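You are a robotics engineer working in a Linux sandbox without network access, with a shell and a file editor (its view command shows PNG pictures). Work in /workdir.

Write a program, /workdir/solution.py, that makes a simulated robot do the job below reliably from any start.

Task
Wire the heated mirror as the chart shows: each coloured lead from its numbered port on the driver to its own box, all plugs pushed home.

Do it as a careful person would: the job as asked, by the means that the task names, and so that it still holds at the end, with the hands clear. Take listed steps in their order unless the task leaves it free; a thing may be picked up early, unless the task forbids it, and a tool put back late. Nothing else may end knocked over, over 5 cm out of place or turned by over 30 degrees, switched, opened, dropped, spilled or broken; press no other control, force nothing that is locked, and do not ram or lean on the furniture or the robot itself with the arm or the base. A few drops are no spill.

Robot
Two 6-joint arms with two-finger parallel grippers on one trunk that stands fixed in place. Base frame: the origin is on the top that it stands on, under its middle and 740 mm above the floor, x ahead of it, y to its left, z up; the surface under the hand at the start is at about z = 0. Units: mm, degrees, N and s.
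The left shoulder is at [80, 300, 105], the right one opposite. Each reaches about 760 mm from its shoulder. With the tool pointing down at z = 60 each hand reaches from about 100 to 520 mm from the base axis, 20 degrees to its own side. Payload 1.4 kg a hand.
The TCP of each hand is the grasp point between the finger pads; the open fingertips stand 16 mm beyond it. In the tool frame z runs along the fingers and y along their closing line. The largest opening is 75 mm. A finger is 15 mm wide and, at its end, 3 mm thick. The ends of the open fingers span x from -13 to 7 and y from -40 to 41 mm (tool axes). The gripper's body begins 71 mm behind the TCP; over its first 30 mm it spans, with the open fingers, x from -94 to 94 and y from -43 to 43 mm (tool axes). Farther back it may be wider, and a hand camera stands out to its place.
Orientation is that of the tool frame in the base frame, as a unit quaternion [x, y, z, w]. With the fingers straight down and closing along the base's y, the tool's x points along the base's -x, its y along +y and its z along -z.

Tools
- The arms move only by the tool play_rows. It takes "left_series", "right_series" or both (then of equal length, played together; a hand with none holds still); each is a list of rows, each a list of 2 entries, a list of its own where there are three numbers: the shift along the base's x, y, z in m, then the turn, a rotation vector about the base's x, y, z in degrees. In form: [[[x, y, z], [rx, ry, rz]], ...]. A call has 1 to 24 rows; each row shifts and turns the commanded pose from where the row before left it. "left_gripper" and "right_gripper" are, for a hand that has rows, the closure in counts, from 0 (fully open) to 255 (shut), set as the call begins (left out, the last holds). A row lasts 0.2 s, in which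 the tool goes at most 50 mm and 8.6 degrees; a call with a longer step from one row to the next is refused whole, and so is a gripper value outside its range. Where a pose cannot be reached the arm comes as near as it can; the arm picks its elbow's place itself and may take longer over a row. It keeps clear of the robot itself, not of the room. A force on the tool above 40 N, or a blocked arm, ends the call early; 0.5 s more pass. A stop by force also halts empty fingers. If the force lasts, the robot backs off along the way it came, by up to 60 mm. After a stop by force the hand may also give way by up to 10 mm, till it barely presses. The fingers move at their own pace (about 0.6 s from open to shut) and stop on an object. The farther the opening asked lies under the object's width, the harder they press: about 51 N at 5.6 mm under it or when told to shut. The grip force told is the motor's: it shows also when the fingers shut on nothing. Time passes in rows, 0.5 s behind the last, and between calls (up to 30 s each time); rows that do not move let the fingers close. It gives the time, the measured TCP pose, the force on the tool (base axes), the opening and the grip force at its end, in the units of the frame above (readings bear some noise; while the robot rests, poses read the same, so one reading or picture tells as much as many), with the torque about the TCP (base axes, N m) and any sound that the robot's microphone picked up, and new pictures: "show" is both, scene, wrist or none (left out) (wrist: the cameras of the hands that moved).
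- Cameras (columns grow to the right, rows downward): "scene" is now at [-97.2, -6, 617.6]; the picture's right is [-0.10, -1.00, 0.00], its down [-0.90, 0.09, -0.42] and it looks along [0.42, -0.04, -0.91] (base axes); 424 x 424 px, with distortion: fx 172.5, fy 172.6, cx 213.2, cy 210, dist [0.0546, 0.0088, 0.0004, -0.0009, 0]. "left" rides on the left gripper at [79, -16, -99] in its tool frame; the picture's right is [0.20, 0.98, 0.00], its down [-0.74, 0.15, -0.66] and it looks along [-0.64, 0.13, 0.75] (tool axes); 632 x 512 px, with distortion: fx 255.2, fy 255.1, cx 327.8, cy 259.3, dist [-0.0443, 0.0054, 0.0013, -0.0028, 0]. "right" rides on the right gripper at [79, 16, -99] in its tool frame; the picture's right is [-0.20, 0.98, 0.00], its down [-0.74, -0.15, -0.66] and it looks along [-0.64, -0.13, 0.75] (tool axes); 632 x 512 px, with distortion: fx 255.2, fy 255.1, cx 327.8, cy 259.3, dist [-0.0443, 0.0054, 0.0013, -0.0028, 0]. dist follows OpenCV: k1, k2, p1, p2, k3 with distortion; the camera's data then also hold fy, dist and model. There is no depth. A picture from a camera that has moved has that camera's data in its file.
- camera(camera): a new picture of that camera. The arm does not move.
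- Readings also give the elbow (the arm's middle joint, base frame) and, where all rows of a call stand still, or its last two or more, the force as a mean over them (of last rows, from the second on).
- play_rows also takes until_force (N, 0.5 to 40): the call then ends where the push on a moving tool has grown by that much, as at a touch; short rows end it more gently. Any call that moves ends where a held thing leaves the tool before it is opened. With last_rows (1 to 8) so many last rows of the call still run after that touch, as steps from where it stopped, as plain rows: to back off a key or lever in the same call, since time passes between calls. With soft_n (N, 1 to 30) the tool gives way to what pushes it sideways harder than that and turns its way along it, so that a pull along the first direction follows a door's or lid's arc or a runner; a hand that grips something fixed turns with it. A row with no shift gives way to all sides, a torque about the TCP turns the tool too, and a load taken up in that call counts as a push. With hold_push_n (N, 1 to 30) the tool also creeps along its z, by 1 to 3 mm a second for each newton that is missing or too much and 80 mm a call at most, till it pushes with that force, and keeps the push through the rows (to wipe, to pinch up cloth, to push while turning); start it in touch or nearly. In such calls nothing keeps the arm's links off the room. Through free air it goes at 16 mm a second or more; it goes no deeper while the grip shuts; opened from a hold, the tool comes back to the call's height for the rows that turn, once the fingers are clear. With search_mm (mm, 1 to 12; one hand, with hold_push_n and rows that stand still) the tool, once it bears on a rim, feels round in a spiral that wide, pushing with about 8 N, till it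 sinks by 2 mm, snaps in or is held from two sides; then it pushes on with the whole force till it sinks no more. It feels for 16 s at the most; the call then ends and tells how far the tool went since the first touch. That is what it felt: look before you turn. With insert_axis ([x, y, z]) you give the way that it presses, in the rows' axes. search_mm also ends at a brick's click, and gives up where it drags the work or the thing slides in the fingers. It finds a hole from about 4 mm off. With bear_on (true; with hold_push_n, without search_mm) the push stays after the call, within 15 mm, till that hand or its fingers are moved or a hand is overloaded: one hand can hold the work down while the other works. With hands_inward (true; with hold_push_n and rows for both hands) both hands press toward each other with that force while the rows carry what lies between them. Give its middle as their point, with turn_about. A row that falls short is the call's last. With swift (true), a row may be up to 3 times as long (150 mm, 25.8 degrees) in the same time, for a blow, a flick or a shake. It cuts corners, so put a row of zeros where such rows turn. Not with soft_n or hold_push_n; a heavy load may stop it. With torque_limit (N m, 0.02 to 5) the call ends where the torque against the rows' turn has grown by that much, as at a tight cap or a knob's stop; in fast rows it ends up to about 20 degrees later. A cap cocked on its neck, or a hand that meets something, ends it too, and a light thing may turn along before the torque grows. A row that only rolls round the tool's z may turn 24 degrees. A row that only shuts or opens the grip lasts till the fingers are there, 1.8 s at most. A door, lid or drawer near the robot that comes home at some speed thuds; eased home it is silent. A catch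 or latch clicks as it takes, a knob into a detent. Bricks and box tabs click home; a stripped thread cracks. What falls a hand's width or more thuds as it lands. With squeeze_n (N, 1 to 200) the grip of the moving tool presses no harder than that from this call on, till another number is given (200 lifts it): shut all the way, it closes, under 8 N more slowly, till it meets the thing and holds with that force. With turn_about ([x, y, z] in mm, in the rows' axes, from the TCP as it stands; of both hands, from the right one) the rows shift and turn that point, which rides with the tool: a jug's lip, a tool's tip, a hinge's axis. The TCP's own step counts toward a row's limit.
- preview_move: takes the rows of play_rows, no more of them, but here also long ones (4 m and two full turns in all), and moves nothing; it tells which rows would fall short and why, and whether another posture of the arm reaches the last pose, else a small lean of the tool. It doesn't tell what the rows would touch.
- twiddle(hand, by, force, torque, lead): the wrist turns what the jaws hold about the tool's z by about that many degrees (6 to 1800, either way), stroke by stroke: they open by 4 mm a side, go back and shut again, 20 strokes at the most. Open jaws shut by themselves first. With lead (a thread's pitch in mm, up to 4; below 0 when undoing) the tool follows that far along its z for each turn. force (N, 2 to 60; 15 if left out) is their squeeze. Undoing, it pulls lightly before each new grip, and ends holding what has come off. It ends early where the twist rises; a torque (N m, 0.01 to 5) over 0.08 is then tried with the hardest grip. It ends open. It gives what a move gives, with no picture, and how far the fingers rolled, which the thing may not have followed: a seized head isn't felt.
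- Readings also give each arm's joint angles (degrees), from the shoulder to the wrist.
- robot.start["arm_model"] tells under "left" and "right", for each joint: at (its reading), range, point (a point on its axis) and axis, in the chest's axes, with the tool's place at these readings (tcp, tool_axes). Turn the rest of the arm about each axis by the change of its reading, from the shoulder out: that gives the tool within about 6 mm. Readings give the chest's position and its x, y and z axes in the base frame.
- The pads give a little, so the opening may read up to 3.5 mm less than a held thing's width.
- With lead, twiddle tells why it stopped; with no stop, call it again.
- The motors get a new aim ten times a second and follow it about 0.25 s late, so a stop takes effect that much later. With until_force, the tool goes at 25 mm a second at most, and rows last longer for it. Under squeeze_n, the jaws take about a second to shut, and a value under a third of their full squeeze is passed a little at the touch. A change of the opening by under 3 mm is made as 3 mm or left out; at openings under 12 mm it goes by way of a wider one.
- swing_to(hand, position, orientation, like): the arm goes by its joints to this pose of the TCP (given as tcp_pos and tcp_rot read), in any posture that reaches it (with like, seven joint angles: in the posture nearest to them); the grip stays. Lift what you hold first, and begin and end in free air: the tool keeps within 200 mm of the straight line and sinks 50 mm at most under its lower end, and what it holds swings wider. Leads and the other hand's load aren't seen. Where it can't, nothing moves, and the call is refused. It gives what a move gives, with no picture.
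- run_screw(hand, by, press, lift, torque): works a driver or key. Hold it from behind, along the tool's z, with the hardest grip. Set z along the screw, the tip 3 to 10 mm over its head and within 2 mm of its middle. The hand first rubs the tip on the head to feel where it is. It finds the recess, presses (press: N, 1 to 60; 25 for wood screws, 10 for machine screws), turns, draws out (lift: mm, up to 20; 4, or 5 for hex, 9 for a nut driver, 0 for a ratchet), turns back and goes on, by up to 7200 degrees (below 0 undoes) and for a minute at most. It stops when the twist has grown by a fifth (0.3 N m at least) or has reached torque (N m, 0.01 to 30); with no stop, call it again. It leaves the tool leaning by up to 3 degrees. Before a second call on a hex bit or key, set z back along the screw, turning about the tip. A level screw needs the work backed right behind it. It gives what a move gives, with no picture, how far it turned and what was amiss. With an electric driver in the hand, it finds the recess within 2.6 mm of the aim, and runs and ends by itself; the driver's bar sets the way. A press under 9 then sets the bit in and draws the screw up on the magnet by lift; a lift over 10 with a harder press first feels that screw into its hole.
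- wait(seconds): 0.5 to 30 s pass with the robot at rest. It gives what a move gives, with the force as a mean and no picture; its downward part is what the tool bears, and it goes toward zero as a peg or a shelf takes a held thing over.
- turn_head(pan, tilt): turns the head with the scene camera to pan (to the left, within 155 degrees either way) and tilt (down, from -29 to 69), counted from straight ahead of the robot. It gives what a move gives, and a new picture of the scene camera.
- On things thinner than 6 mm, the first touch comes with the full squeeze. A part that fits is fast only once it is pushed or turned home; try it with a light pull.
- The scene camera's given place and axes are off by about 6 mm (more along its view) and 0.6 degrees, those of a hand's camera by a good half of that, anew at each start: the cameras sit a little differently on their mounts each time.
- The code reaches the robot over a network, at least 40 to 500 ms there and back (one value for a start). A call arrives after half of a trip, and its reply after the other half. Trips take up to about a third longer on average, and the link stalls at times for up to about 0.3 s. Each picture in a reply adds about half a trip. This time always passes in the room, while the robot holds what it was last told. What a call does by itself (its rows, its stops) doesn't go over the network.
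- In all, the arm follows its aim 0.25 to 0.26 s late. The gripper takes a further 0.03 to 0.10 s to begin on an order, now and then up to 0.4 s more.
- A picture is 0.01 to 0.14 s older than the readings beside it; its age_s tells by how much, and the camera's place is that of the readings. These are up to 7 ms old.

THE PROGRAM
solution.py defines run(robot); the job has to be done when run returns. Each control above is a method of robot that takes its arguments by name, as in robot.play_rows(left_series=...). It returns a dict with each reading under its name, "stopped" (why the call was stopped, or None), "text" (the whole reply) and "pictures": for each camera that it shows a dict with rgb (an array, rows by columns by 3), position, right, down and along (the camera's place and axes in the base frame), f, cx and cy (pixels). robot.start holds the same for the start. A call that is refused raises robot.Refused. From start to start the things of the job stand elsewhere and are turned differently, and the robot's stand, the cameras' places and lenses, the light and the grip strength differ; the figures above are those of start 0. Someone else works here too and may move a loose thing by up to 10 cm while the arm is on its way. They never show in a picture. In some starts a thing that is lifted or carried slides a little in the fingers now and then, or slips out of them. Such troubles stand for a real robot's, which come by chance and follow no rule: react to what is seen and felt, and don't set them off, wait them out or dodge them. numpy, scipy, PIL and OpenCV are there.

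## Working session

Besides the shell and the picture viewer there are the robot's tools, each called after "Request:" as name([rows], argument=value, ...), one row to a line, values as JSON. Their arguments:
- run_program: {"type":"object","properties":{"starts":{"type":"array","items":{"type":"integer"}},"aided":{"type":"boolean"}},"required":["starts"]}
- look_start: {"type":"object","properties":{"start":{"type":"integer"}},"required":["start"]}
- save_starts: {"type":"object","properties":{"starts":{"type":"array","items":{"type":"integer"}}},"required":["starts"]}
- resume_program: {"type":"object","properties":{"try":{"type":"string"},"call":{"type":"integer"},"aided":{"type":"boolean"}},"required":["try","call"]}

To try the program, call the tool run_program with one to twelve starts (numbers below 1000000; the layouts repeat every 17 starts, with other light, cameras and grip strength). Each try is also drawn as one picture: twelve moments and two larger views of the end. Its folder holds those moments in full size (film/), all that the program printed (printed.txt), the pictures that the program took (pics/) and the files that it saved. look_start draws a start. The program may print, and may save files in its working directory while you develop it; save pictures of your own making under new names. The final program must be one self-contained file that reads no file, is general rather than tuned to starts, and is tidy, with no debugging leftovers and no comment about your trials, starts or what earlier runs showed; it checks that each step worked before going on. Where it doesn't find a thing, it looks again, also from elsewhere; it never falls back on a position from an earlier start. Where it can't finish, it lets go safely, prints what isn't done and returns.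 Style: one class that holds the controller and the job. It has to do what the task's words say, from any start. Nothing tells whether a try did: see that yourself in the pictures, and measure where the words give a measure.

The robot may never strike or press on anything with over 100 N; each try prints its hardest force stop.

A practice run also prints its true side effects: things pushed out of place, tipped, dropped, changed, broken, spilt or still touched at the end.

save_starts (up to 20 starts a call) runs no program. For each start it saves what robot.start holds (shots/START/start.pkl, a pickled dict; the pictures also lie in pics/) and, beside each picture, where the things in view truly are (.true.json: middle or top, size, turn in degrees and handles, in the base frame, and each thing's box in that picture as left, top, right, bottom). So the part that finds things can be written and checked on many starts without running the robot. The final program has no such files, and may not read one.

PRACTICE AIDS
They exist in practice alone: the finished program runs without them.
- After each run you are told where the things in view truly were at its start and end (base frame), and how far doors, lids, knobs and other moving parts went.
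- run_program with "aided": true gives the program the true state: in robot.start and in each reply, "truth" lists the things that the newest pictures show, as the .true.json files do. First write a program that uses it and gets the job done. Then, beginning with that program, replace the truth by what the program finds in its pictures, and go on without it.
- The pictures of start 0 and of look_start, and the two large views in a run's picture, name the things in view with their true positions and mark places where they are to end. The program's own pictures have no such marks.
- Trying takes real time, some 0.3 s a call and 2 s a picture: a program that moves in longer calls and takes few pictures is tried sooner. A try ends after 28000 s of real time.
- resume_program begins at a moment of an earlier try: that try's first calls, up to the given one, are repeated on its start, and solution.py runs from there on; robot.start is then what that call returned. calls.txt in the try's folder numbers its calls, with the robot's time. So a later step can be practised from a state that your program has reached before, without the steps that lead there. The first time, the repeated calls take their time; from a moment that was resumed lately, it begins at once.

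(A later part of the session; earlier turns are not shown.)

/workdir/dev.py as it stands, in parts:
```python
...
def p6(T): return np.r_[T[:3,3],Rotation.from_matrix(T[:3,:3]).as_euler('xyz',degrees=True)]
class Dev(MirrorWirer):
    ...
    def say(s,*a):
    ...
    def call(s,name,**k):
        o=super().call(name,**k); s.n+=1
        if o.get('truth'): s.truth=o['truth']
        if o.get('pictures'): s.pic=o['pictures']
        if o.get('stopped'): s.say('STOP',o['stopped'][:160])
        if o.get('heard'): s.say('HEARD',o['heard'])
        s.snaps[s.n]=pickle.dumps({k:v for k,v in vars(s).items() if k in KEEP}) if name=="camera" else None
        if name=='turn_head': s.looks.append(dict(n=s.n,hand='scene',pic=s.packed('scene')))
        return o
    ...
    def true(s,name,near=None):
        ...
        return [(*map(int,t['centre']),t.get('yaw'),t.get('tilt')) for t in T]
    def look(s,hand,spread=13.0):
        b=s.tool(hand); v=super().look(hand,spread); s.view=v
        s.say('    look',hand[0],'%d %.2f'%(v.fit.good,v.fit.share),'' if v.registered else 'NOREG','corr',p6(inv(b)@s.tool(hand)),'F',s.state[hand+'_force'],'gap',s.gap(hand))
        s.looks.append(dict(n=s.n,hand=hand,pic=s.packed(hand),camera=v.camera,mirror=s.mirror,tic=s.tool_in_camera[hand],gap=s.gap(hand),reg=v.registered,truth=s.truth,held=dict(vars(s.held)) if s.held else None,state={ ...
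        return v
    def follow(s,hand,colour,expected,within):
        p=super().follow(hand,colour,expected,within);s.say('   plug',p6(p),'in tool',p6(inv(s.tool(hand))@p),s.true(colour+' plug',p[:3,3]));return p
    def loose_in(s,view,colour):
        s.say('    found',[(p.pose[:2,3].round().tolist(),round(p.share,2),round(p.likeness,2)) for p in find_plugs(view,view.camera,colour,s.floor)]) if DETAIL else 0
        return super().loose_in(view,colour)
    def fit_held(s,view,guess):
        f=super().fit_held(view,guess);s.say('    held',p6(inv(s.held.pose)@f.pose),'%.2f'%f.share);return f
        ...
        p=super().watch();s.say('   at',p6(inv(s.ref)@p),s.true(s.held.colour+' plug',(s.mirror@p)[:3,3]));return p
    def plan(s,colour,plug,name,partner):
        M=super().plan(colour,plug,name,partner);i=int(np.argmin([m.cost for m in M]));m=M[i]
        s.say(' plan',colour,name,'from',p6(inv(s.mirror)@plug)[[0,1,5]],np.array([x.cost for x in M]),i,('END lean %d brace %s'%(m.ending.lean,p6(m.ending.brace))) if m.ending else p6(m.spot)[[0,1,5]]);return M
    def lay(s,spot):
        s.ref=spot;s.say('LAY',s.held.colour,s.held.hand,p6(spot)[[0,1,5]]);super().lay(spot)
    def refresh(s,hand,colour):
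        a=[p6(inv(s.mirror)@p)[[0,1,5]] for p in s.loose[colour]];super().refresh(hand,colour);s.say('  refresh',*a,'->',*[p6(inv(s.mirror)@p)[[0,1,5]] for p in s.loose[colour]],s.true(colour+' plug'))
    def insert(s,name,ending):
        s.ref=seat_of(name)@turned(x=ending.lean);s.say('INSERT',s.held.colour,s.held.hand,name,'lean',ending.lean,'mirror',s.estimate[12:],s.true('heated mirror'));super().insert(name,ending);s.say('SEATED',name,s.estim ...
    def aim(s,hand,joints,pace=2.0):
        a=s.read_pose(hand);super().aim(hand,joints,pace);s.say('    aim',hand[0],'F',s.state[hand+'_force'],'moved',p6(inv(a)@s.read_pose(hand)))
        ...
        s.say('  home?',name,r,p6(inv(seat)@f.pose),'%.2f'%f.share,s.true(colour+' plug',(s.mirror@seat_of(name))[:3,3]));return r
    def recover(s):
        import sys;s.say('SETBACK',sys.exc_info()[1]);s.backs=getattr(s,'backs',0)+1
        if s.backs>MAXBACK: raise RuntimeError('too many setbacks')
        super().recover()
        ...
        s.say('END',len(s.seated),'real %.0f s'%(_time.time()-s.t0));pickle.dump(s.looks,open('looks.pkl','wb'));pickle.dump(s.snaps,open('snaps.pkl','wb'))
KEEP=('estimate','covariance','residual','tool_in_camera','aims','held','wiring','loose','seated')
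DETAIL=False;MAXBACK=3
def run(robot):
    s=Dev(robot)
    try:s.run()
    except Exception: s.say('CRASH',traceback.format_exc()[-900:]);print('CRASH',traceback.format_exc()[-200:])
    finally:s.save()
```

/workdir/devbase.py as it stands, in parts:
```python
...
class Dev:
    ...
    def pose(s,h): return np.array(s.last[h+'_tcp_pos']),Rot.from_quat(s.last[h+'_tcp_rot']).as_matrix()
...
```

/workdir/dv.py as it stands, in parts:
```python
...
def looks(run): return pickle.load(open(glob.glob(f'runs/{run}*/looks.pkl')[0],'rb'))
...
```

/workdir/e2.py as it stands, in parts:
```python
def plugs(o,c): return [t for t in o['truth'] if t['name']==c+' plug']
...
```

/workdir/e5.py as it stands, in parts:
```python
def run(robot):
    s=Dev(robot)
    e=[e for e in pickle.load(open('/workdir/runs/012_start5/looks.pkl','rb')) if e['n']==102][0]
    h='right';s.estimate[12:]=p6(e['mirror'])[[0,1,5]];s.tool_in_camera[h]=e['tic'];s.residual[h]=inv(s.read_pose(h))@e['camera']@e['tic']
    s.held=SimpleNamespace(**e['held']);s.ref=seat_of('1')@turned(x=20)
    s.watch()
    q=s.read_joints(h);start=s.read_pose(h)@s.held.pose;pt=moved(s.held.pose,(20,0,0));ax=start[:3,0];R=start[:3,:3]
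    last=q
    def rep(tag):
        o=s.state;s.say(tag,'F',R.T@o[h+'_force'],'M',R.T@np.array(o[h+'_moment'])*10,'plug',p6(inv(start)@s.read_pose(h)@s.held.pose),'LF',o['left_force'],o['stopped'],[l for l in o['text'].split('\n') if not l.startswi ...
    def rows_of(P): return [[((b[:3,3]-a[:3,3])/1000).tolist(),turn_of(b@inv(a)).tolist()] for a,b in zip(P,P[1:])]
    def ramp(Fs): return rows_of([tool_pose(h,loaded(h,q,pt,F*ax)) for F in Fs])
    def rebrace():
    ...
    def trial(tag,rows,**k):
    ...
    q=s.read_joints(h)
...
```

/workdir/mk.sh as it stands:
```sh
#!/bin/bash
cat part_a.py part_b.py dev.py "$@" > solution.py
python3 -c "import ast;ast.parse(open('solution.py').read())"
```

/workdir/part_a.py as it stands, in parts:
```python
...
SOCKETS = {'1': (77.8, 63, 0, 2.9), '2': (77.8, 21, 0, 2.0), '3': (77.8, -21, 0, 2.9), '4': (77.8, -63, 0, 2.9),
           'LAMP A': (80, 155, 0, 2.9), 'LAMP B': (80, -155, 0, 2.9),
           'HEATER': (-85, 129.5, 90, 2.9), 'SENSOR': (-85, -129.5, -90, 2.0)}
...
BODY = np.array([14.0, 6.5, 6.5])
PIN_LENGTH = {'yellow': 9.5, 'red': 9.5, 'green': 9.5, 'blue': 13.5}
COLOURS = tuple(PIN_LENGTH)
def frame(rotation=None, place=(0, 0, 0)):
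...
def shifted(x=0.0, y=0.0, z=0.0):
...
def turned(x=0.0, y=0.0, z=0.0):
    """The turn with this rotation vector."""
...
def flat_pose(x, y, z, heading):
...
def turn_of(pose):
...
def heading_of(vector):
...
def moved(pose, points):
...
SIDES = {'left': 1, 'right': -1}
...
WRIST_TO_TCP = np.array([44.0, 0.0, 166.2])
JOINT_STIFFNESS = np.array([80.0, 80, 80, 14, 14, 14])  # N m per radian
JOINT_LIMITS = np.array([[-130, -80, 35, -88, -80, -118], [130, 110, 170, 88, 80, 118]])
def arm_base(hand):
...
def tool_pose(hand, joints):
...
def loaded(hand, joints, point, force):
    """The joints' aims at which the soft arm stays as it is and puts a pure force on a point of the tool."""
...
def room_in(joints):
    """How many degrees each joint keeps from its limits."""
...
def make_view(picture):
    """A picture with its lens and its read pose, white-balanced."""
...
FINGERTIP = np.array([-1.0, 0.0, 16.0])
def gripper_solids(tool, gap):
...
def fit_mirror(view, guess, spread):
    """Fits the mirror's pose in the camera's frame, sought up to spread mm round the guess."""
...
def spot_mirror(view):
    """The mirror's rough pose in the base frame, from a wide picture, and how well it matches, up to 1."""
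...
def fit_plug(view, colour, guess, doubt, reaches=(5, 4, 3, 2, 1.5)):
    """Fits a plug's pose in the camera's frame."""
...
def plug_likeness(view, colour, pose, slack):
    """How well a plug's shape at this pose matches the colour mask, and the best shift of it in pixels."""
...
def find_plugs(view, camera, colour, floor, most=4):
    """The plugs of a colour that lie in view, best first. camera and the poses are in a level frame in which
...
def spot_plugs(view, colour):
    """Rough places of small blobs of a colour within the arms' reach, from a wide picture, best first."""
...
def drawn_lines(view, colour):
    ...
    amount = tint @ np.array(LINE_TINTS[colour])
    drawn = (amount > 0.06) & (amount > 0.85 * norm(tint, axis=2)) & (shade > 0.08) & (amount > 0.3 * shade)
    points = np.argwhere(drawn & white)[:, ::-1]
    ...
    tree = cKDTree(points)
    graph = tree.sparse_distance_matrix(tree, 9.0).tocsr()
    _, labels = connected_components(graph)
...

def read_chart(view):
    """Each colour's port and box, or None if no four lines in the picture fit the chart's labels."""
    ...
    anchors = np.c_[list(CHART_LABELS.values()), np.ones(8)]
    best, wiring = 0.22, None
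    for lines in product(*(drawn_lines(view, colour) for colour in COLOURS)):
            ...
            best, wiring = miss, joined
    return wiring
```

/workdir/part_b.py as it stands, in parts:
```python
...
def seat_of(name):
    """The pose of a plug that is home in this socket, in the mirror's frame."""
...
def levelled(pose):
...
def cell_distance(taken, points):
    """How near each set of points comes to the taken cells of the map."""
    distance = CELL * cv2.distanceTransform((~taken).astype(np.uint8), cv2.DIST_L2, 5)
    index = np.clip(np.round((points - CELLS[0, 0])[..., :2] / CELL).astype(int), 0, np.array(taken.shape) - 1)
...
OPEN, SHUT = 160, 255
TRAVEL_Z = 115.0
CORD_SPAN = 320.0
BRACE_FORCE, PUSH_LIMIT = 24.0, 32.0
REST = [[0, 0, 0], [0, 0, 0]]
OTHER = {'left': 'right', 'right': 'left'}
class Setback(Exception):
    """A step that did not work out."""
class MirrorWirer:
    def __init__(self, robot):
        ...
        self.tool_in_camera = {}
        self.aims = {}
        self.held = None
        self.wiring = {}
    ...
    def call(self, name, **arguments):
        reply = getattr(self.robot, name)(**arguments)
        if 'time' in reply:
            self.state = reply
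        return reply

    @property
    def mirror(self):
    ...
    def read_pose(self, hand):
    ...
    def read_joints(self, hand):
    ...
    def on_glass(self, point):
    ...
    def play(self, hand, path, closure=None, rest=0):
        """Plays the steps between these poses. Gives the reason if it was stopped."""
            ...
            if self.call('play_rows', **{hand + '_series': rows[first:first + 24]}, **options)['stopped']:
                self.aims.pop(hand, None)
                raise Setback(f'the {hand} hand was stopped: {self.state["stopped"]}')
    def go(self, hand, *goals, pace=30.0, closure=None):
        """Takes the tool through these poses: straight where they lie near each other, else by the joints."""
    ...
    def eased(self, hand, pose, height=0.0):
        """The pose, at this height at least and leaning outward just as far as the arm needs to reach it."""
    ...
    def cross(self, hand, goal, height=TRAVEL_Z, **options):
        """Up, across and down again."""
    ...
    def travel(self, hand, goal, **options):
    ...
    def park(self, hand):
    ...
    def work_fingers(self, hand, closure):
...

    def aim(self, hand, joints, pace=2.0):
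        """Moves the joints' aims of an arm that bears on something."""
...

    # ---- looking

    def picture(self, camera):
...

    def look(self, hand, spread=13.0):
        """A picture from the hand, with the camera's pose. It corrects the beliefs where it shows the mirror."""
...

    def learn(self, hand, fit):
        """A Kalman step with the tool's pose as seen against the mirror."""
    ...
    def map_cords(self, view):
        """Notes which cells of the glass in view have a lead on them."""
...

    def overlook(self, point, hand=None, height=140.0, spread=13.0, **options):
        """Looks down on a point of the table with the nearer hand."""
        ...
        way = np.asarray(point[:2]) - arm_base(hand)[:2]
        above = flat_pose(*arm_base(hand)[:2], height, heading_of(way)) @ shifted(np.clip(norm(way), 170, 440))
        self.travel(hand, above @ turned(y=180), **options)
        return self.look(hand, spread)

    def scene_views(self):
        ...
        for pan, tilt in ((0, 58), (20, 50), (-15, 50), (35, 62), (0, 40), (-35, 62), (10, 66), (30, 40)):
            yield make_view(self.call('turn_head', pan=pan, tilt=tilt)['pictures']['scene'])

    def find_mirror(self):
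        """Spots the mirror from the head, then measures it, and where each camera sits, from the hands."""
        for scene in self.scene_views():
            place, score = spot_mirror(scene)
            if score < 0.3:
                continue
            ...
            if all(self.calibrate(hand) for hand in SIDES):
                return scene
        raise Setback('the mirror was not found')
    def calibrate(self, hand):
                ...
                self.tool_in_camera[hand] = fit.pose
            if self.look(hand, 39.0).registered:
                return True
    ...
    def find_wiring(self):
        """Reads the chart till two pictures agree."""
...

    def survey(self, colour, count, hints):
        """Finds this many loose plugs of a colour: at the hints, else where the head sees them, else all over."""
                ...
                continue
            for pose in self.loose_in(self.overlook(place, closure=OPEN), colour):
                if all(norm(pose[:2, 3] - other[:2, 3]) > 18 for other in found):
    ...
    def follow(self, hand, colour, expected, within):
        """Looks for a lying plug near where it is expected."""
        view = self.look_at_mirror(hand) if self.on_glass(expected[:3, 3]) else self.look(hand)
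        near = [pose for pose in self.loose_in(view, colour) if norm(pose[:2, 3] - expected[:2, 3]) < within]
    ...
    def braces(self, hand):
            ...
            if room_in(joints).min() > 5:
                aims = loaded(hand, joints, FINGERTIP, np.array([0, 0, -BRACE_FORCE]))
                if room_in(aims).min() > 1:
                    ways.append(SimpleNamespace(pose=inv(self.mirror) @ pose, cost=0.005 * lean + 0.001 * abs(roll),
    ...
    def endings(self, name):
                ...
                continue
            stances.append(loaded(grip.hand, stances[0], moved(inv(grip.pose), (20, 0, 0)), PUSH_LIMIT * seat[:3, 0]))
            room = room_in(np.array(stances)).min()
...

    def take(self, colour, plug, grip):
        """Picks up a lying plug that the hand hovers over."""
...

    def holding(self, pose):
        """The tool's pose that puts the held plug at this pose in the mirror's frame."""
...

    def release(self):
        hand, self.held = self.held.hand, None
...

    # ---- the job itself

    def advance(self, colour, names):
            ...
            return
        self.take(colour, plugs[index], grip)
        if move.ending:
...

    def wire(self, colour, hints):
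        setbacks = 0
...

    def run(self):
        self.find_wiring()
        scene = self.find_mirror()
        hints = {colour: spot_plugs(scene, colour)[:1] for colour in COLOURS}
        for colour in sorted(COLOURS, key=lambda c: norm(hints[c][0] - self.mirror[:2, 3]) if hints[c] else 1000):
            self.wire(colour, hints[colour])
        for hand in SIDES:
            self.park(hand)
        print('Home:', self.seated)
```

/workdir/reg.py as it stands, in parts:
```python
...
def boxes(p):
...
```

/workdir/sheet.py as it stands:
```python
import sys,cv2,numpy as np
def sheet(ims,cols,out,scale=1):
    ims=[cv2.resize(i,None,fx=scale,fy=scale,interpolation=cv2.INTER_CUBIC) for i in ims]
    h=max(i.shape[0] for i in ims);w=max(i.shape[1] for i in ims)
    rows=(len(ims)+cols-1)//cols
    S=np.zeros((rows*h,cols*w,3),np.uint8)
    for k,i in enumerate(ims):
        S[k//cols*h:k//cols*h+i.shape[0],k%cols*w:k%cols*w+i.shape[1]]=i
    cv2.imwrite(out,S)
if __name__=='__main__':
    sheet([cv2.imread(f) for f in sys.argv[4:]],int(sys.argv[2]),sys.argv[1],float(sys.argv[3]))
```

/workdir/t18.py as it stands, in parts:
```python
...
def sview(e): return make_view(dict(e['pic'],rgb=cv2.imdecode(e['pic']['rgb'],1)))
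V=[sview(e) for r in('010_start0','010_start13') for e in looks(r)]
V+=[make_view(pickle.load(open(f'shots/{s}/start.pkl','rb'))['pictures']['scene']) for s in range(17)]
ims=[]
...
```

```bash
cd /workdir
cat > t19.py <<'E'
from dv import *
import inspect,sys
def sview(e): return make_view(dict(e['pic'],rgb=cv2.imdecode(e['pic']['rgb'],1)))
V=[sview(e) for r in('010_start0','010_start13','012_start13','012_start5') for e in looks(r) if e['hand']=='scene']
V+=[make_view(pickle.load(open(f'shots/{s}/start.pkl','rb'))['pictures']['scene']) for s in (1,3,4,5,6,7,10,11,12,14,16)]
for ratio,low,gap in ((.3,.06,9),(.2,.06,9),(.25,.05,9),(.22,.05,12),(.25,.04,12),(.3,.04,14)):
    exec(inspect.getsource(A.drawn_lines).replace('0.3 * shade',f'{ratio} * shade').replace('amount > 0.06',f'amount > {low}').replace('tree, 9.0',f'tree, {gap}'))
    exec(inspect.getsource(A.read_chart).replace("return wiring","return wiring,best").replace("0.22, None","0.45, None"))
    out=[]
    for v in V:
        w,b=read_chart(v)
        out.append(' -' if not w else '%2d'%(b*100) if w=={'yellow':['1','LAMP A'],'red':['3','HEATER'],'green':['4','LAMP B'],'blue':['2','SENSOR']} else 'X%d'%(b*100))
    print(ratio,low,gap,' '.join(out))
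E
python3 t19.py
```

```text
0.3 0.06 9  - 13 14 12  -  -  -  -  9 10  - 14  -  -  - 11  -  -  -  - 11  6  9  9  9 22  -  9  8  9 12 16 11 14  -  -
0.2 0.06 9  8  8  7  7  -  8 10 11  8  7  - 10 10 13  -  8 11  -  9  -  6  5  9  9 10 29  6  7  5  6 10 11  9 10  4 10
0.25 0.05 9 12 11 10  9  - 10 12 12  6  9  - 10 13 11 10 10 13  -  9 10 10  8 11 11 12 31  5 11  7  7  7 14 11 11  8  8
0.22 0.05 12 10 17  8  6  - 10 12  -  7  -  - 11 13 35  9  - 10  -  9 30  8  8 12 10 12 31  5 11  5  5 28 13 20 11  8  7
0.25 0.04 12 12  -  8 10  - 10 11  - 10  -  - 11 10 36 10  - 13  - 11 31 12 10 12 11  9  -  6 12  8  5 31 15 10 12  9 10
0.3 0.04 14 13  - 11  -  - 23  -  - 10  -  - 34  -  - 12  - 25  -  -  -  8 10 10 11 10  - 11 11 11 10 32  - 10 44  9 41
```

```bash
cd /workdir && python3 - <<'E'
s=open('part_a.py').read()
s=s.replace("(amount > 0.06) & (amount > 0.85 * norm(tint, axis=2)) & (shade > 0.08) & (amount > 0.3 * shade)","(amount > 0.05) & (amount > 0.85 * norm(tint, axis=2)) & (shade > 0.08) & (amount > 0.25 * shade)")
s=s.replace("JOINT_STIFFNESS = np.array([80.0, 80, 80, 14, 14, 14])","JOINT_STIFFNESS = np.array([70.0, 70, 70, 11.5, 11.5, 11.5])")
open('part_a.py','w').write(s)

s=open('part_b.py').read()
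def swap(a,b,new):
    global s
    i=s.index(a);j=s.index(b,i);s=s[:i]+new+s[j:]
def rep(a,b):
    global s
    assert a in s,a
    s=s.replace(a,b)
rep("CELL * cv2.distanceTransform((~taken).astype(np.uint8), cv2.DIST_L2, 5)","CELL * np.minimum(cv2.distanceTransform((~taken).astype(np.uint8), cv2.DIST_L2, 5), 100)")
rep("BRACE_FORCE, PUSH_LIMIT = 24.0, 32.0","BRACE_FORCE = np.array([0, 0, -20.0])\nPUSHES = (14, 19, 24, 28, 32)")
rep("np.array([0, 0, -BRACE_FORCE]))\n                if room_in(aims).min() > 1:","BRACE_FORCE)\n                if room_in(aims).min() > 1 and norm((tool_pose(hand, aims) - tool_pose(hand, joints))[:3, 3]) < 85:")
rep("PUSH_LIMIT * seat[:3, 0]","PUSHES[-2] * seat[:3, 0]")
rep("        self.aims = {}\n","        self.bracing = None\n")
rep("""        reply = getattr(self.robot, name)(**arguments)
""","""        try:
            reply = getattr(self.robot, name)(**arguments)
        except self.robot.Refused as refusal:
            raise Setback(f'{name} was refused: {refusal}') from None
""")
rep("self.aims.pop(hand, None)","self.bracing = None")
swap("    def aim(self","    # ---- looking","")
swap("    def look(self","    def learn(",'''    def look(self, hand, spreads=(13,)):
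        """A picture from the hand, with the camera's pose. It corrects the beliefs where it shows the mirror."""
        view = self.picture(hand)
        view.blinds = gripper_solids(self.tool_in_camera[hand], self.gap(hand))
        guess = self.tool_in_camera[hand] @ inv(self.tool(hand)) @ self.mirror
        for spread in spreads:
            view.fit = fit_mirror(view, guess, spread)
            if view.fit.share > 0.68:
                break
        view.registered = view.fit.good > 50 and view.fit.share > 0.55
        if view.registered:
            self.learn(hand, view.fit)
        view.camera = self.tool(hand) @ inv(self.tool_in_camera[hand])
        if view.registered:
            self.map_cords(view)
        return view

    def look_at_mirror(self, hand):
        """A picture that has to show the mirror. If that has been moved, the head seeks it anew."""
        view = self.look(hand, (13, 39))
        if not view.registered and self.spot_mirror_in(self.head_view(0, 58)):
            view = self.look(hand, (39,))
        if not view.registered:
            raise Setback('the mirror is not where it was')
        return view

''')
rep("def overlook(self, point, hand=None, height=140.0, spread=13.0, **options):","def overlook(self, point, hand=None):")
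rep("flat_pose(*arm_base(hand)[:2], height, heading_of(way))","flat_pose(*arm_base(hand)[:2], 140, heading_of(way))")
rep("""above @ turned(y=180), **options)
        return self.look(hand, spread)
""","""above @ turned(y=180), closure=OPEN)
        return self.look_near(hand, point)

    def look_near(self, hand, point):
        return self.look_at_mirror(hand) if self.on_glass((*point[:2], 0)) else self.look(hand)

    def head_view(self, pan, tilt):
        return make_view(self.call('turn_head', pan=pan, tilt=tilt)['pictures']['scene'])

    def spot_mirror_in(self, scene):
        place, score = spot_mirror(scene)
        if score > 0.3:
            self.estimate[12:] = place
            self.covariance[12:, 12:] += np.diag([15, 15, 3]) ** 2
        return score > 0.3
""")
rep("yield make_view(self.call('turn_head', pan=pan, tilt=tilt)['pictures']['scene'])","yield self.head_view(pan, tilt)")
swap("            place, score = spot_mirror(scene)\n            if score < 0.3","                return scene","            if self.spot_mirror_in(scene) and all(self.calibrate(hand) for hand in SIDES):\n")
rep("self.look(hand, 39.0).registered","self.look(hand, (39,)).registered")
rep("self.overlook(place, closure=OPEN)","self.overlook(place)")
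rep("view = self.look_at_mirror(hand) if self.on_glass(expected[:3, 3]) else self.look(hand)","view = self.look_near(hand, expected[:3, 3])")
swap("    def loose_in(","    def survey(",'''    def depth_in(self, view, colour, name):
        """How far short of home a plug of this colour sits in a socket; None if the picture shows none there."""
        seat = inv(view.camera) @ self.mirror @ seat_of(name)
        fits = [fit_plug(view, colour, seat @ shifted(x) @ turned(x=roll), (3, 1, 1.5, 12, 5, 3))
                for x, roll in product((0, -6), (0, 20, -20))]
        fit = max(fits, key=lambda fit: fit.good)
        if fit.share < 0.5 or plug_likeness(view, colour, fit.pose, 1)[0] < 0.3:
            return None
        eye, nose = inv(seat)[:3, 3], moved(inv(seat) @ fit.pose, (BODY[0], 0, 0))
        nose += (eye - nose) * nose[2] / (nose[2] - eye[2])
        return BODY[0] - nose[0] if abs(nose[1]) < 3 else None

    def loose_in(self, view, colour):
        """The poses of the plugs of a colour in a picture that lie about or hang in a socket's mouth."""
        eye, hanging, raised = view.camera[:3, 3], [], []
        for name in self.wiring[colour]:
            depth = 0 if name in self.seated else self.depth_in(view, colour, name) if view.registered else None
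            if depth is not None:
                raised.append(self.mirror @ seat_of(name) @ shifted(-depth))
                hanging += [] if name in self.seated else raised[-1:]
        lying = [plug.pose for plug in find_plugs(view, view.camera, colour, self.floor)]
        return hanging + [pose for pose in lying if all(
            norm(np.cross(other[:3, 3] - eye, pose[:3, 3] - eye)) > 14 * norm(pose[:3, 3] - eye) for other in raised)]

''')
swap("    def take(self","    def holding(",'''    def take(self, colour, plug, grip, spot):
        """Picks up a plug that the hand hovers over. spot is where it can be laid down again."""
        hand = grip.hand
        self.go(hand, self.eased(hand, shifted(z=20) @ levelled(plug) @ grip.pose))
        plug = self.follow(hand, colour, plug, 12)
        for _ in range(3):
            self.go(hand, levelled(plug) @ grip.pose, pace=8.0)
            plug = self.follow(hand, colour, plug, 12)
            off = (inv(levelled(plug)) @ self.tool(hand) - grip.pose)[:3, 3]
            if (np.abs(off) < (2.0, 3.0, 2.0)).all():
                break
        self.work_fingers(hand, SHUT)
        if not 10.5 < self.gap(hand) < 13.8:
            self.release(hand)
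            raise Setback(f'the fingers did not close on the {colour} plug alone')
        self.look(hand)
        lay = inv(self.tool(hand)) @ plug
        pitch = np.degrees(np.arctan2(-lay[2, 0], lay[0, 0]))
        taken = shifted(lay[0, 3], 0, lay[2, 3]) @ turned(y=pitch) @ turned(x=180 if lay[0, 0] > 0 else 0)
        self.held = SimpleNamespace(hand=hand, colour=colour, spot=spot, taken=taken, pose=taken, sightings=[], true=True)
        self.withdraw()

    def fit_held(self, view):
        """The held plug's pose against the one in which it was taken; None if the picture does not show it."""
        held, camera = self.held, self.tool_in_camera[self.held.hand]
        fits = [fit_plug(view, held.colour, camera @ held.pose, HELD_DOUBT)]
        if fits[0].share < 0.55:
            fits += [fit_plug(view, held.colour, camera @ held.taken @ shifted(x, 0, z) @ turned(y=pitch), HELD_DOUBT)
                     for x, z, pitch in product((-6, 0, 6), (-4, 0, 4), (-20, 0, 20))]
        fit = max(fits, key=lambda fit: fit.good)
        return inv(camera @ held.taken) @ fit.pose if fit.share > 0.5 else None

    def watch(self):
        """Looks at the mirror and the held plug. Gives the plug's pose in the mirror's frame.

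        The picture tells little about the plug's distance, so that is kept as it was when the plug was taken.
        """
        held = self.held
        if self.gap(held.hand) < 10.5:
            raise Setback(f'the {held.colour} plug slipped out')
        slip = self.fit_held(self.look_at_mirror(held.hand))
        if slip is not None:
            sight = inv(self.tool_in_camera[held.hand] @ held.taken)[:3, 3] - slip[:3, 3]
            held.sightings.append([*slip[:3, 3] - sight * (sight @ slip[:3, 3]) / (sight @ sight), turn_of(slip)[1]])
            *shift, pitch = np.median(held.sightings[-3:], axis=0)
            held.pose = held.taken @ shifted(*shift) @ turned(y=pitch if abs(pitch) > 3.5 else 0)
            held.true = norm(shift) < 3.5 and abs(pitch) < 9
        return inv(self.mirror) @ self.tool(held.hand) @ held.pose

''')
swap("    def release(self","    # ---- the job itself",'''    def release(self, hand):
        self.held = None
        self.work_fingers(hand, OPEN)
        self.go(hand, self.eased(hand, self.tool(hand) @ shifted(z=-55)), pace=20.0)

    def withdraw(self):
        """Draws the held plug back along its pin if that is in or near a socket."""
        hand = self.held.hand
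        plug = inv(self.mirror) @ self.tool(hand) @ self.held.pose
        for name in SOCKETS:
            offset = (inv(seat_of(name)) @ plug)[:3, 3]
            if offset[0] > -20 and norm(offset[1:]) < 8:
                self.go(hand, self.holding(plug @ shifted(-24 - offset[0])), pace=6.0)

    def lay(self):
        """Lays the held plug on the glass, coming in along its pin so that the cord trails."""
        hand, spot = self.held.hand, self.held.spot
        self.travel(hand, self.holding(spot @ shifted(-20, 0, 50)), pace=22.0)
        self.watch()
        self.go(hand, self.holding(spot @ shifted(-12, 0, 10)), pace=15.0)
        self.watch()
        self.go(hand, self.holding(spot @ shifted(z=0.3)), pace=5.0)
        self.release(hand)

    def brace(self, hand, pose):
        """Presses the mirror down with shut fingers on one of its boxes."""
        self.cross(hand, self.mirror @ shifted(z=25) @ pose, 130.0, closure=SHUT)
        self.look(hand)
        self.go(hand, self.mirror @ pose, pace=8.0)
        joints = self.read_joints(hand)
        path = [tool_pose(hand, loaded(hand, joints, FINGERTIP, part * BRACE_FORCE)) for part in np.linspace(0, 1, 9)]
        self.bracing = (hand, path)
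        self.play(hand, path)

    def unbrace(self):
        if self.bracing:
            (hand, path), self.bracing = self.bracing, None
            self.play(hand, path[::-1])
            self.park(hand)

    def line_up(self, seat, offset):
        """Brings the pin's tip up to the hole along its axis. The joints stick and slip, so it looks at each step."""
        hand, pin = self.held.hand, PIN_LENGTH[self.held.colour]
        away = 13.0
        for step in range(12):
            self.go(hand, self.holding(seat @ shifted(-pin - away, *offset)), pace=4.0)
            tip = moved(inv(seat) @ self.watch(), (BODY[0] + pin, 0, 0)) - (BODY[0], *offset)
            miss = norm(tip[1:])
            if tip[0] > -4 and miss < 0.7 + 0.1 * step:
                return True
            away = max(2.0, 0.5 * -tip[0]) if miss < 2.5 or tip[0] < -6 else 7.0
        return False

    def push(self, force):
        """One firm push along the pin, let up again at once. The aims are set so that the soft wrist stays straight."""
        hand, tool = self.held.hand, self.read_pose(self.held.hand)
        joints, axis, point = self.read_joints(hand), (tool @ self.held.pose)[:3, 0], moved(self.held.pose, (20, 0, 0))
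        path = [shifted(*6 * part * axis) @ tool_pose(hand, loaded(hand, joints, point, part * force * axis))
                for part in np.linspace(0, 1, 11)]
        self.play(hand, path + path[-1:] + path[::-1])
        return 'snap' in self.state['text']

    def drive_home(self, seat):
        """Slides the lined-up pin in and pushes ever harder till the plug snaps home. Gives up if the pin missed."""
        hand, pin = self.held.hand, PIN_LENGTH[self.held.colour]
        self.go(hand, self.tool(hand) @ self.held.pose @ shifted(8) @ inv(self.held.pose), pace=2.0)
        for force in PUSHES:
            snapped = 'snap' in self.state['text'] or self.push(force)
            short = -(inv(seat) @ self.watch())[0, 3]
            if short < (4.0 if snapped else 0.8):
                return True
            if short > pin - 1.5 and force > PUSHES[0] or short > pin - 0.5 or not self.held.true:
                break
        return False

    def insert(self, name, ending):
        """Takes the held plug to its socket and pushes it home. If that fails, the plug is still held, clear of it."""
        hand, colour = self.held.hand, self.held.colour
        seat = seat_of(name) @ turned(x=ending.lean)
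        before = seat @ shifted(-PIN_LENGTH[colour] - 22)
        self.travel(hand, self.holding(shifted(z=40) @ before), pace=22.0)
        self.watch()
        if not self.held.true:
            return False
        self.brace(OTHER[hand], ending.brace)
        self.watch()
        self.go(hand, self.holding(before), pace=15.0)
        self.watch()
        for offset in ((0, 0), (0, -2), (0, 2), (0, 0)):
            if self.held.true and self.line_up(seat, offset) and self.drive_home(seat):
                self.release(hand)
                self.seated[name] = colour
                break
            self.withdraw()
        self.unbrace()
        return name in self.seated

    def check(self, view, names):
        """Forgets those of these sockets in which a picture does not show the plug home."""
        for name in names:
            depth = self.depth_in(view, self.seated[name], name)
            if depth is None or depth > 3.0:
                self.loose.pop(self.seated.pop(name), None)

''')
swap("        self.take(colour, plugs[index], grip)","    def wire(",'''        self.take(colour, plugs[index], grip, move.spot)
        if move.ending and self.insert(names[index], move.ending):
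            del plugs[index]
        else:
            self.lay()
            plugs[index] = self.mirror @ move.spot
        self.refresh(grip.hand, colour)

    def recover(self):
        """Lays down what is held and takes both hands away, as far as each of these steps is possible."""
        def lay_down():
            if self.held and self.gap(self.held.hand) > 10.5:
                self.withdraw()
                self.unbrace()
                self.lay()

        def let_go():
            if self.held:
                self.release(self.held.hand)

        for step in (lay_down, let_go, self.unbrace, lambda: self.park('left'), lambda: self.park('right')):
            try:
                step()
            except Setback as setback:
                print(f'Setback: {setback}')

''')
swap("    def run(self","        print('Home:'",'''    def run(self):
        self.find_wiring()
        scene = self.find_mirror()
        self.hints = {colour: spot_plugs(scene, colour)[:1] for colour in COLOURS}
        self.finish()

    def finish(self):
        hints = self.hints
        for colour in sorted(COLOURS, key=lambda c: norm(hints[c][0] - self.mirror[:2, 3]) if hints[c] else 1000):
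            self.wire(colour, hints[colour])
        for hand in SIDES:
            self.park(hand)
''')
rep("CORD_SPAN = 320.0","CORD_SPAN = 320.0\nHELD_DOUBT = (3, 1, 3, 1, 5, 2)")
open('part_b.py','w').write(s)

s=open('dev.py').read()
swap("        s.snaps[s.n]","        if name=='turn_head'","")
rep("def look(s,hand,spread=13.0):","def look(s,hand,spread=(13,)):")
swap("    def fit_held(","    def plan(","""    def fit_held(s,view):
        f=super().fit_held(view);s.heldtxt='none' if f is None else str(p6(f)[[0,1,2,4]]);return f
    def watch(s):
        p=super().watch();T=s.true(s.held.colour+' plug',(s.mirror@p)[:3,3]);M=[t for t in s.truth if t['name']=='heated mirror'];tr=''
        if M: s.M=flat_pose(*M[0]['centre'][:2],0,M[0]['yaw']+90)
        if T and hasattr(s,'M'): tr=moved(inv(s.M@s.ref),T[0][:3])
        s.say('   at',p6(inv(s.ref)@p),'true',tr,T[0][4] if T else '','held',s.heldtxt,'' if s.held.true else 'UNTRUE');return p
    def advance(s,colour,names):
        s.snaps[s.n]=pickle.dumps({k:v for k,v in vars(s).items() if k in KEEP});s.say('ADVANCE',colour,names);super().advance(colour,names)
    def push(s,force):
        r=super().push(force);s.say('   push',force,r);return r
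    def brace(s,hand,pose):
        super().brace(hand,pose);s.say('   braced',hand,s.state[hand+'_force'])
    def depth_in(s,view,colour,name):
        d=super().depth_in(view,colour,name)
        if d is not None or name in s.seated: s.say('   depth',colour,name,d and round(d,1))
        return d
""")
swap("    def lay(s","    def refresh","""    def lay(s):
        s.ref=s.held.spot;s.say('LAY',s.held.colour,s.held.hand,p6(s.ref)[[0,1,5]]);super().lay()
""")
rep("super().insert(name,ending);s.say('SEATED',name,s.estimate[12:])","r=super().insert(name,ending);s.say('SEATED' if r else 'FAILED',name,s.estimate[12:]);return r")
swap("    def aim(s","    def recover","")
rep("'aims','held','wiring','loose','seated')","'held','wiring','loose','seated','cords','hints')")
rep("    try:s.run()\n","""    try:
        if RESUME:
            vars(s).update(pickle.loads(pickle.load(open('/workdir/runs/%s/snaps.pkl'%RESUME[0],'rb'))[RESUME[1]]));s.n=RESUME[1];s.finish()
        else: s.run()
""")
rep("DETAIL=False;","RESUME=None;DETAIL=False;")
rep("s.say('CRASH',traceback.format_exc()[-900:]);print('CRASH',traceback.format_exc()[-200:])","s.say('CRASH',traceback.format_exc()[-700:].replace('\\n',' | '));print('CRASH',traceback.format_exc()[-80:])")
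open('dev.py','w').write(s)
E
./mk.sh; python3 -m pyflakes solution.py 2>&1 | head
```

```text
python3.13: No module named pyflakes
```

Request:
run_program(starts=[0,13,5], aided=true)

```text
start 0: the program ran to its end; ended at 532 s after 243 calls; force stops 0; side effects: lm mirror is still touched; picture: runs/017_start0/film.png
truly, at the start (base frame, mm): yellow lead middle [384.0, -384.0, 11.0]; yellow plug middle [262.0, -372.0, 15.0], turned -86.0 degrees; yellow plug middle [265.0, -414.0, 15.0], turned -86.0 degrees; blue lead middle [352.0, 390.0, 11.0]; blue plug middle [230.0, 365.0, 15.0], turned -88.0 degrees; red lead middle [390.0, -468.0, 11.0]; red plug middle [268.0, -456.0, 15.0], turned -86.0 degrees; red plug middle [271.0, -498.0, 15.0], turned -86.0 degrees; green lead middle [355.0, 306.0, 11.0]; green plug middle [234.0, 323.0, 15.0], turned -88.0 degrees; green plug middle [235.0, 281.0, 15.0], turned -88.0 degrees; lead board middle [324.0, 347.0, 4.0], turned -88.0 degrees; cable board middle [357.0, -429.0, 4.0], turned -86.0 degrees; wiring chart middle [612.0, 290.0, 133.0], turned -92.0 degrees; heated mirror middle [288.0, -26.0, 27.0], turned -101.0 degrees; folded green t-shirt middle [615.0, -499.0, 10.0], turned -1.0 degrees
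truly, at the end (base frame, mm): yellow lead middle [298.0, 86.0, 20.0]; yellow plug middle [214.0, -34.0, 21.0], turned 124.0 degrees; red lead middle [390.0, -468.0, 11.0]; red plug middle [268.0, -456.0, 15.0], turned -86.0 degrees; red plug middle [271.0, -498.0, 15.0], turned -86.0 degrees; green lead middle [355.0, 306.0, 11.0]; green plug middle [234.0, 323.0, 15.0], turned -88.0 degrees; green plug middle [235.0, 281.0, 15.0], turned -88.0 degrees; heated mirror middle [298.0, -23.0, 27.0], turned -104.0 degrees; cable board middle [357.0, -429.0, 4.0], turned -86.0 degrees; lead board middle [324.0, 347.0, 4.0], turned -88.0 degrees; small red t-shirt middle [612.0, -90.0, 22.0], its own corners (two of the hem, then the upper outer ends) [[561.0, -113.0, 3.0], [616.0, -84.0, 2.0], [644.0, -152.0, 1.0], [568.0, 25.0, 2.0]], the middle of its top edge [657.0, -55.0, 2.0], 22% lying open
Setback: the yellow plug is not where it was
Setback: the yellow plug is not where it was
Setback: the yellow plug is not where it was
Setback: the yellow plug is not where it was
CRASH         ^^^^^^^^^^^^^^^^^^^^^^^^^^^^^^^^^^^^^^^
RuntimeError: too many setbacks

start 13: the program ran to its end; ended at 258 s after 128 calls; force stops 0; side effects: none; picture: runs/017_start13/film.png
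truly, at the start (base frame, mm): yellow lead middle [328.0, -247.0, 11.0]; yellow plug middle [213.0, -203.0, 15.0], turned -101.0 degrees; yellow plug middle [205.0, -244.0, 15.0], turned -101.0 degrees; blue lead middle [342.0, 496.0, 11.0]; blue plug middle [226.0, 539.0, 15.0], turned -101.0 degrees; blue plug middle [218.0, 498.0, 15.0], turned -101.0 degrees; red lead middle [312.0, -329.0, 11.0]; red plug middle [197.0, -285.0, 15.0], turned -101.0 degrees; red plug middle [189.0, -327.0, 15.0], turned -101.0 degrees; green lead middle [327.0, 413.0, 11.0]; cable board middle [290.0, -282.0, 4.0], turned -101.0 degrees; folded blue t-shirt middle [568.0, -347.0, 31.0], turned 1.0 degrees; wiring chart middle [577.0, 413.0, 133.0], turned -89.0 degrees; folded green t-shirt middle [565.0, -349.0, 10.0], turned -1.0 degrees; lead board middle [305.0, 460.0, 4.0], turned -101.0 degrees; heated mirror middle [279.0, 69.0, 27.0], turned -93.0 degrees
truly, at the end (base frame, mm): yellow lead middle [290.0, 121.0, 20.0]; yellow plug middle [414.0, 101.0, 33.0], turned -101.0 degrees; yellow plug middle [391.0, 61.0, 20.0], turned -123.0 degrees; blue lead middle [342.0, 496.0, 11.0]; blue plug middle [226.0, 539.0, 15.0], turned -101.0 degrees; blue plug middle [218.0, 498.0, 15.0], turned -101.0 degrees; red lead middle [312.0, -329.0, 11.0]; red plug middle [197.0, -285.0, 15.0], turned -101.0 degrees; red plug middle [189.0, -327.0, 15.0], turned -101.0 degrees; green plug middle [212.0, 456.0, 15.0], turned -101.0 degrees; heated mirror middle [339.0, 54.0, 27.0], turned -103.0 degrees; small red t-shirt middle [574.0, 54.0, 22.0], its own corners (two of the hem, then the upper outer ends) [[522.0, 33.0, 2.0], [576.0, 61.0, 2.0], [602.0, -7.0, 1.0], [530.0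, 164.0, 2.0]], the middle of its top edge [618.0, 89.0, 2.0], 20% lying open; cable board middle [290.0, -282.0, 4.0], turned -101.0 degrees; lead board middle [305.0, 460.0, 4.0], turned -101.0 degrees; wiring chart middle [604.0, 418.0, 133.0], turned -82.0 degrees; folded blue t-shirt middle [568.0, -347.0, 31.0], turned 1.0 degrees
Setback: the yellow plug is not where it was
Setback: the yellow plug is not where it was
Setback: the yellow plug is not where it was
Setback: the yellow plug is not where it was
CRASH         ^^^^^^^^^^^^^^^^^^^^^^^^^^^^^^^^^^^^^^^
RuntimeError: too many setbacks

start 5: the program ran to its end; ended at 800 s after 467 calls; force stops 0; side effects: lm yellow is still touched; picture: runs/017_start5/film.png
truly, at the start (base frame, mm): yellow lead middle [360.0, -579.0, 11.0]; yellow plug middle [238.0, -578.0, 15.0], turned -81.0 degrees; yellow plug middle [244.0, -619.0, 15.0], turned -81.0 degrees; blue lead middle [396.0, 195.0, 11.0]; blue plug middle [282.0, 245.0, 15.0], turned -104.0 degrees; blue plug middle [272.0, 204.0, 15.0], turned -104.0 degrees; red lead middle [374.0, -662.0, 11.0]; red plug middle [251.0, -661.0, 15.0], turned -81.0 degrees; red plug middle [258.0, -702.0, 15.0], turned -81.0 degrees; green lead middle [376.0, 113.0, 11.0]; green plug middle [264.0, 163.0, 15.0], turned -104.0 degrees; green plug middle [254.0, 122.0, 15.0], turned -104.0 degrees; heated mirror middle [300.0, -220.0, 27.0], turned -101.0 degrees; lead board middle [357.0, 161.0, 4.0], turned -104.0 degrees; small red t-shirt middle [612.0, -190.0, 22.0], its own corners (two of the hem, then the upper outer ends) [[561.0, -213.0, 3.0], [616.0, -184.0, 2.0], [644.0, -252.0, 1.0], [568.0, -75.0, 2.0]], the middle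 of its top edge [657.0, -155.0, 2.0], 22% lying open; wiring chart middle [630.0, 162.0, 133.0], turned -90.0 degrees
truly, at the end (base frame, mm): yellow lead middle [270.0, -166.0, 22.0]; yellow plug middle [300.0, -120.0, 34.0], turned -47.0 degrees; yellow plug middle [239.0, -52.0, 34.0], turned -46.0 degrees; blue lead middle [396.0, 195.0, 11.0]; blue plug middle [282.0, 245.0, 15.0], turned -104.0 degrees; blue plug middle [272.0, 204.0, 15.0], turned -104.0 degrees; red lead middle [374.0, -662.0, 11.0]; red plug middle [251.0, -661.0, 15.0], turned -81.0 degrees; red plug middle [258.0, -702.0, 15.0], turned -81.0 degrees; green lead middle [350.0, -162.0, 41.0]; green plug middle [451.0, -277.0, 33.0], turned 132.0 degrees; green plug middle [234.0, -132.0, 19.0], turned 49.0 degrees; heated mirror middle [297.0, -209.0, 27.0], turned -47.0 degrees; lead board middle [357.0, 161.0, 4.0], turned -104.0 degrees; small red t-shirt middle [612.0, -190.0, 22.0], its own corners (two of the hem, then the upper outer ends) [[561.0, -213.0, 3.0], [616.0, -184.0, 2.0], [644.0, -252.0, 1.0], [568.0, -75.0, 2.0]], the middle of its top edge [657.0, -155.0, 2.0], 22% lying open
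Setback: the right hand was stopped: stopped in row 10 (right hand): the arm was blocked; the commanded pose is now the measured one
Setback: the right hand was stopped: stopped in row 15 (right hand): the held thing left the tool; the commanded pose is now the measured one
Setback: the mirror is not where it was
Setback: the left hand was stopped: stopped in row 24 (left hand): the held thing left the tool; the commanded pose is now the measured one
Setback: the green plug is not where it was
Setback: the green plug is not where it was
CRASH         ^^^^^^^^^^^^^^^^^^^^^^^^^^^^^^^^^^^^^^^
RuntimeError: too many setbacks
```

```bash
cd /workdir; cat > tr.sh <<'E'
#!/bin/bash
# tr.sh run from to : terse trace
awk -v a=${2:-0} -v b=${3:-9999} '$1>=a && $1<=b' runs/$1*/trace.txt | grep -v "${4:- look \| plug \[\|ADVANCE}" | sed -E 's/\[ +/[/g; s/ +/ /g; s/ brace \[.*//; s/ \[\(.*//; s/\. / /g' | cut -c1-150
E
chmod +x tr.sh; ./tr.sh 017_start13
```

```text
 15 38 plan yellow 1 from [-79.4 -273 170.4] [inf inf inf inf inf 1.6 1.9 1.8] 5 [-80 -60 132.]
 17 42 plan yellow 1 from [-77.6 -272.5 171.7] [inf inf inf inf inf 1.6 1.9 1.8] 5 [-80 -60 132.]
 23 50 LAY yellow right [-80 -60 132.]
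 25 54 at [-31.3 -7.4 49.5 -0.3 0 0 ] true [-32.1 -7.5 49.5] 89 held [0.4 0.2 0.2 -1.1] 
 27 56 at [-14.3 0.8 10.6 -0.2 -0.1 0.1] true [-15.2 0.7 10.5] 89 held [0.6 0 0.7 -1.5] 
 32 66 refresh [-80 -60 132.] [-65.9 -321.5 174.1] -> [-76.4 -67.5 126 ] [-65.4 -323 174.2]
 32 66 plan yellow LAMP A from [-65.4 -323 174.2] [inf inf inf inf inf 2.7 2.9 2.9] 5 [-80 15 -144.]
 34 72 plan yellow LAMP A from [-66.7 -316.6 -162.3] [inf inf inf inf inf 2.6 3 2.8] 5 [-80 15 -144.]
 44 83 LAY yellow right [-80 15 -144.]
 47 91 at [-17.6 7.9 46.8 -2.2 2.4 0.5] true [-16.7 7.5 46.5] 86 held [0.2 0.8 -0.7 0.4] 
 49 93 at [-13.4 -0.3 11.8 -0 -0.4 -0.1] true [-12.7 -1.1 11.5] 89 held [0.5 0.7 -0.4 0.4] 
 54 100 refresh [-74.6 -66.5 126.3] [-80 15 -144.] -> [-55.5 -87.6 162.8] [-72.6 15.1 146.2]
 54 100 plan yellow 1 from [-55.5 -87.6 162.8] [inf 1.2 1.6 1.4 0.7 1.2 1.9 1.4] 4 END lean 10
 56 107 plan yellow 1 from [-56.3 -87.4 162.6] [inf 1.2 1.6 1.4 0.7 1.2 1.7 1.4] 4 END lean 10
 62 115 INSERT yellow right 1 lean 10 mirror [285.5 82.1 -0.9]
 65 123 at [-33.5 1.4 32.8 0.2 0.7 -0 ] true [-35.6 2.3 33.1] 89 held [-0.6 -0.2 0.9 -2.1] 
 69 132 braced left [0.2, -3.1, 6.0]
 70 132 at [-33.8 1.3 32.9 0.2 0.8 0 ] true [-35.6 2.3 33.1] 89 held [-0.5 -0.4 0.7 -2.6] 
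 72 134 at [-29.4 1.4 7.2 0.5 -0.1 -0.2] true [-31.8 2.1 7.7] 90 held [-0.6 -0.4 1 -1.5] 
 74 136 at [-27.2 1.3 -2.4 -0.2 -0.2 -0.1] true [-28.9 2.7 -1.5] 90 held [-1.1 -0.4 1.2 -2.5] 
 76 138 at [-16.6 0.2 -0.6 -0.2 -0.4 0.2] true [-18.8 1.4 -0.2] 90 held [-0.4 -0.5 0.6 -3.2] 
 78 140 at [-12.8 0.3 -0.6 0.1 0 -0.2] true [-14.8 1.6 -0.3] 90 held [-0.5 -0.5 0.8 -3.2] 
 80 147 push 14 False
 81 147 at [-3.9 -0.4 0.2 0.5 0.5 0.1] true [-5.8 1.3 0.8] 90 held [-1.1 -0.4 1.1 -1.6] 
 82 153 push 19 False
 83 153 at [-2.5 -0.4 -0.2 0.7 -0.4 -0.1] true [-2.7 0.4 0.9] 90 held [-0.8 -0.4 0.9 -1.3] 
 84 158 HEARD snap
 84 158 push 24 True
 87 161 at [1 -1.3 -0.5 -0.6 -9.1 3 ] true [-1 -0.3 0.1] 94 held [-0.4 -0.5 -0.2 4.5] 
 91 171 SEATED 1 [342.5 69.5 -10.3]
 93 174 refresh [-132.8 4.1 155.7] -> [-134.5 2.4 156 ]
 93 174 plan yellow LAMP A from [-134.5 2.4 156 ] [inf 1.3 1.6 1.5 1.3 1.3 1.6 1.5] 1 [-5 -150 -120.]
 97 189 SETBACK the yellow plug is not where it was
100 199 plan yellow LAMP A from [52 18.1 -19.4] [0.3 inf inf inf 1.5 inf 1.6 inf] 0 END lean 0
102 204 plan yellow LAMP A from [51.4 17.7 -21 ] [0.3 inf inf inf inf inf 1.7 inf] 0 END lean 0
108 211 SETBACK the yellow plug is not where it was
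112 224 plan yellow LAMP A from [50.6 18 -21.8] [0.3 inf inf inf inf inf 1.7 inf] 0 END lean 0
114 229 plan yellow LAMP A from [51.2 17.6 -21 ] [0.3 inf inf inf inf inf 1.7 inf] 0 END lean 0
118 234 SETBACK the yellow plug is not where it was
122 248 plan yellow LAMP A from [50.5 18 -21.5] [0.3 inf inf inf inf inf 1.7 inf] 0 END lean 0
124 252 plan yellow LAMP A from [51.3 17.7 -21.4] [0.3 inf inf inf inf inf 1.7 inf] 0 END lean 0
128 258 SETBACK the yellow plug is not where it was
128 258 CRASH tback: the yellow plug is not where it was | | During handling of the above exception, another exception occurred: | | Traceback (most r
128 258 END 1 real 430 s
```

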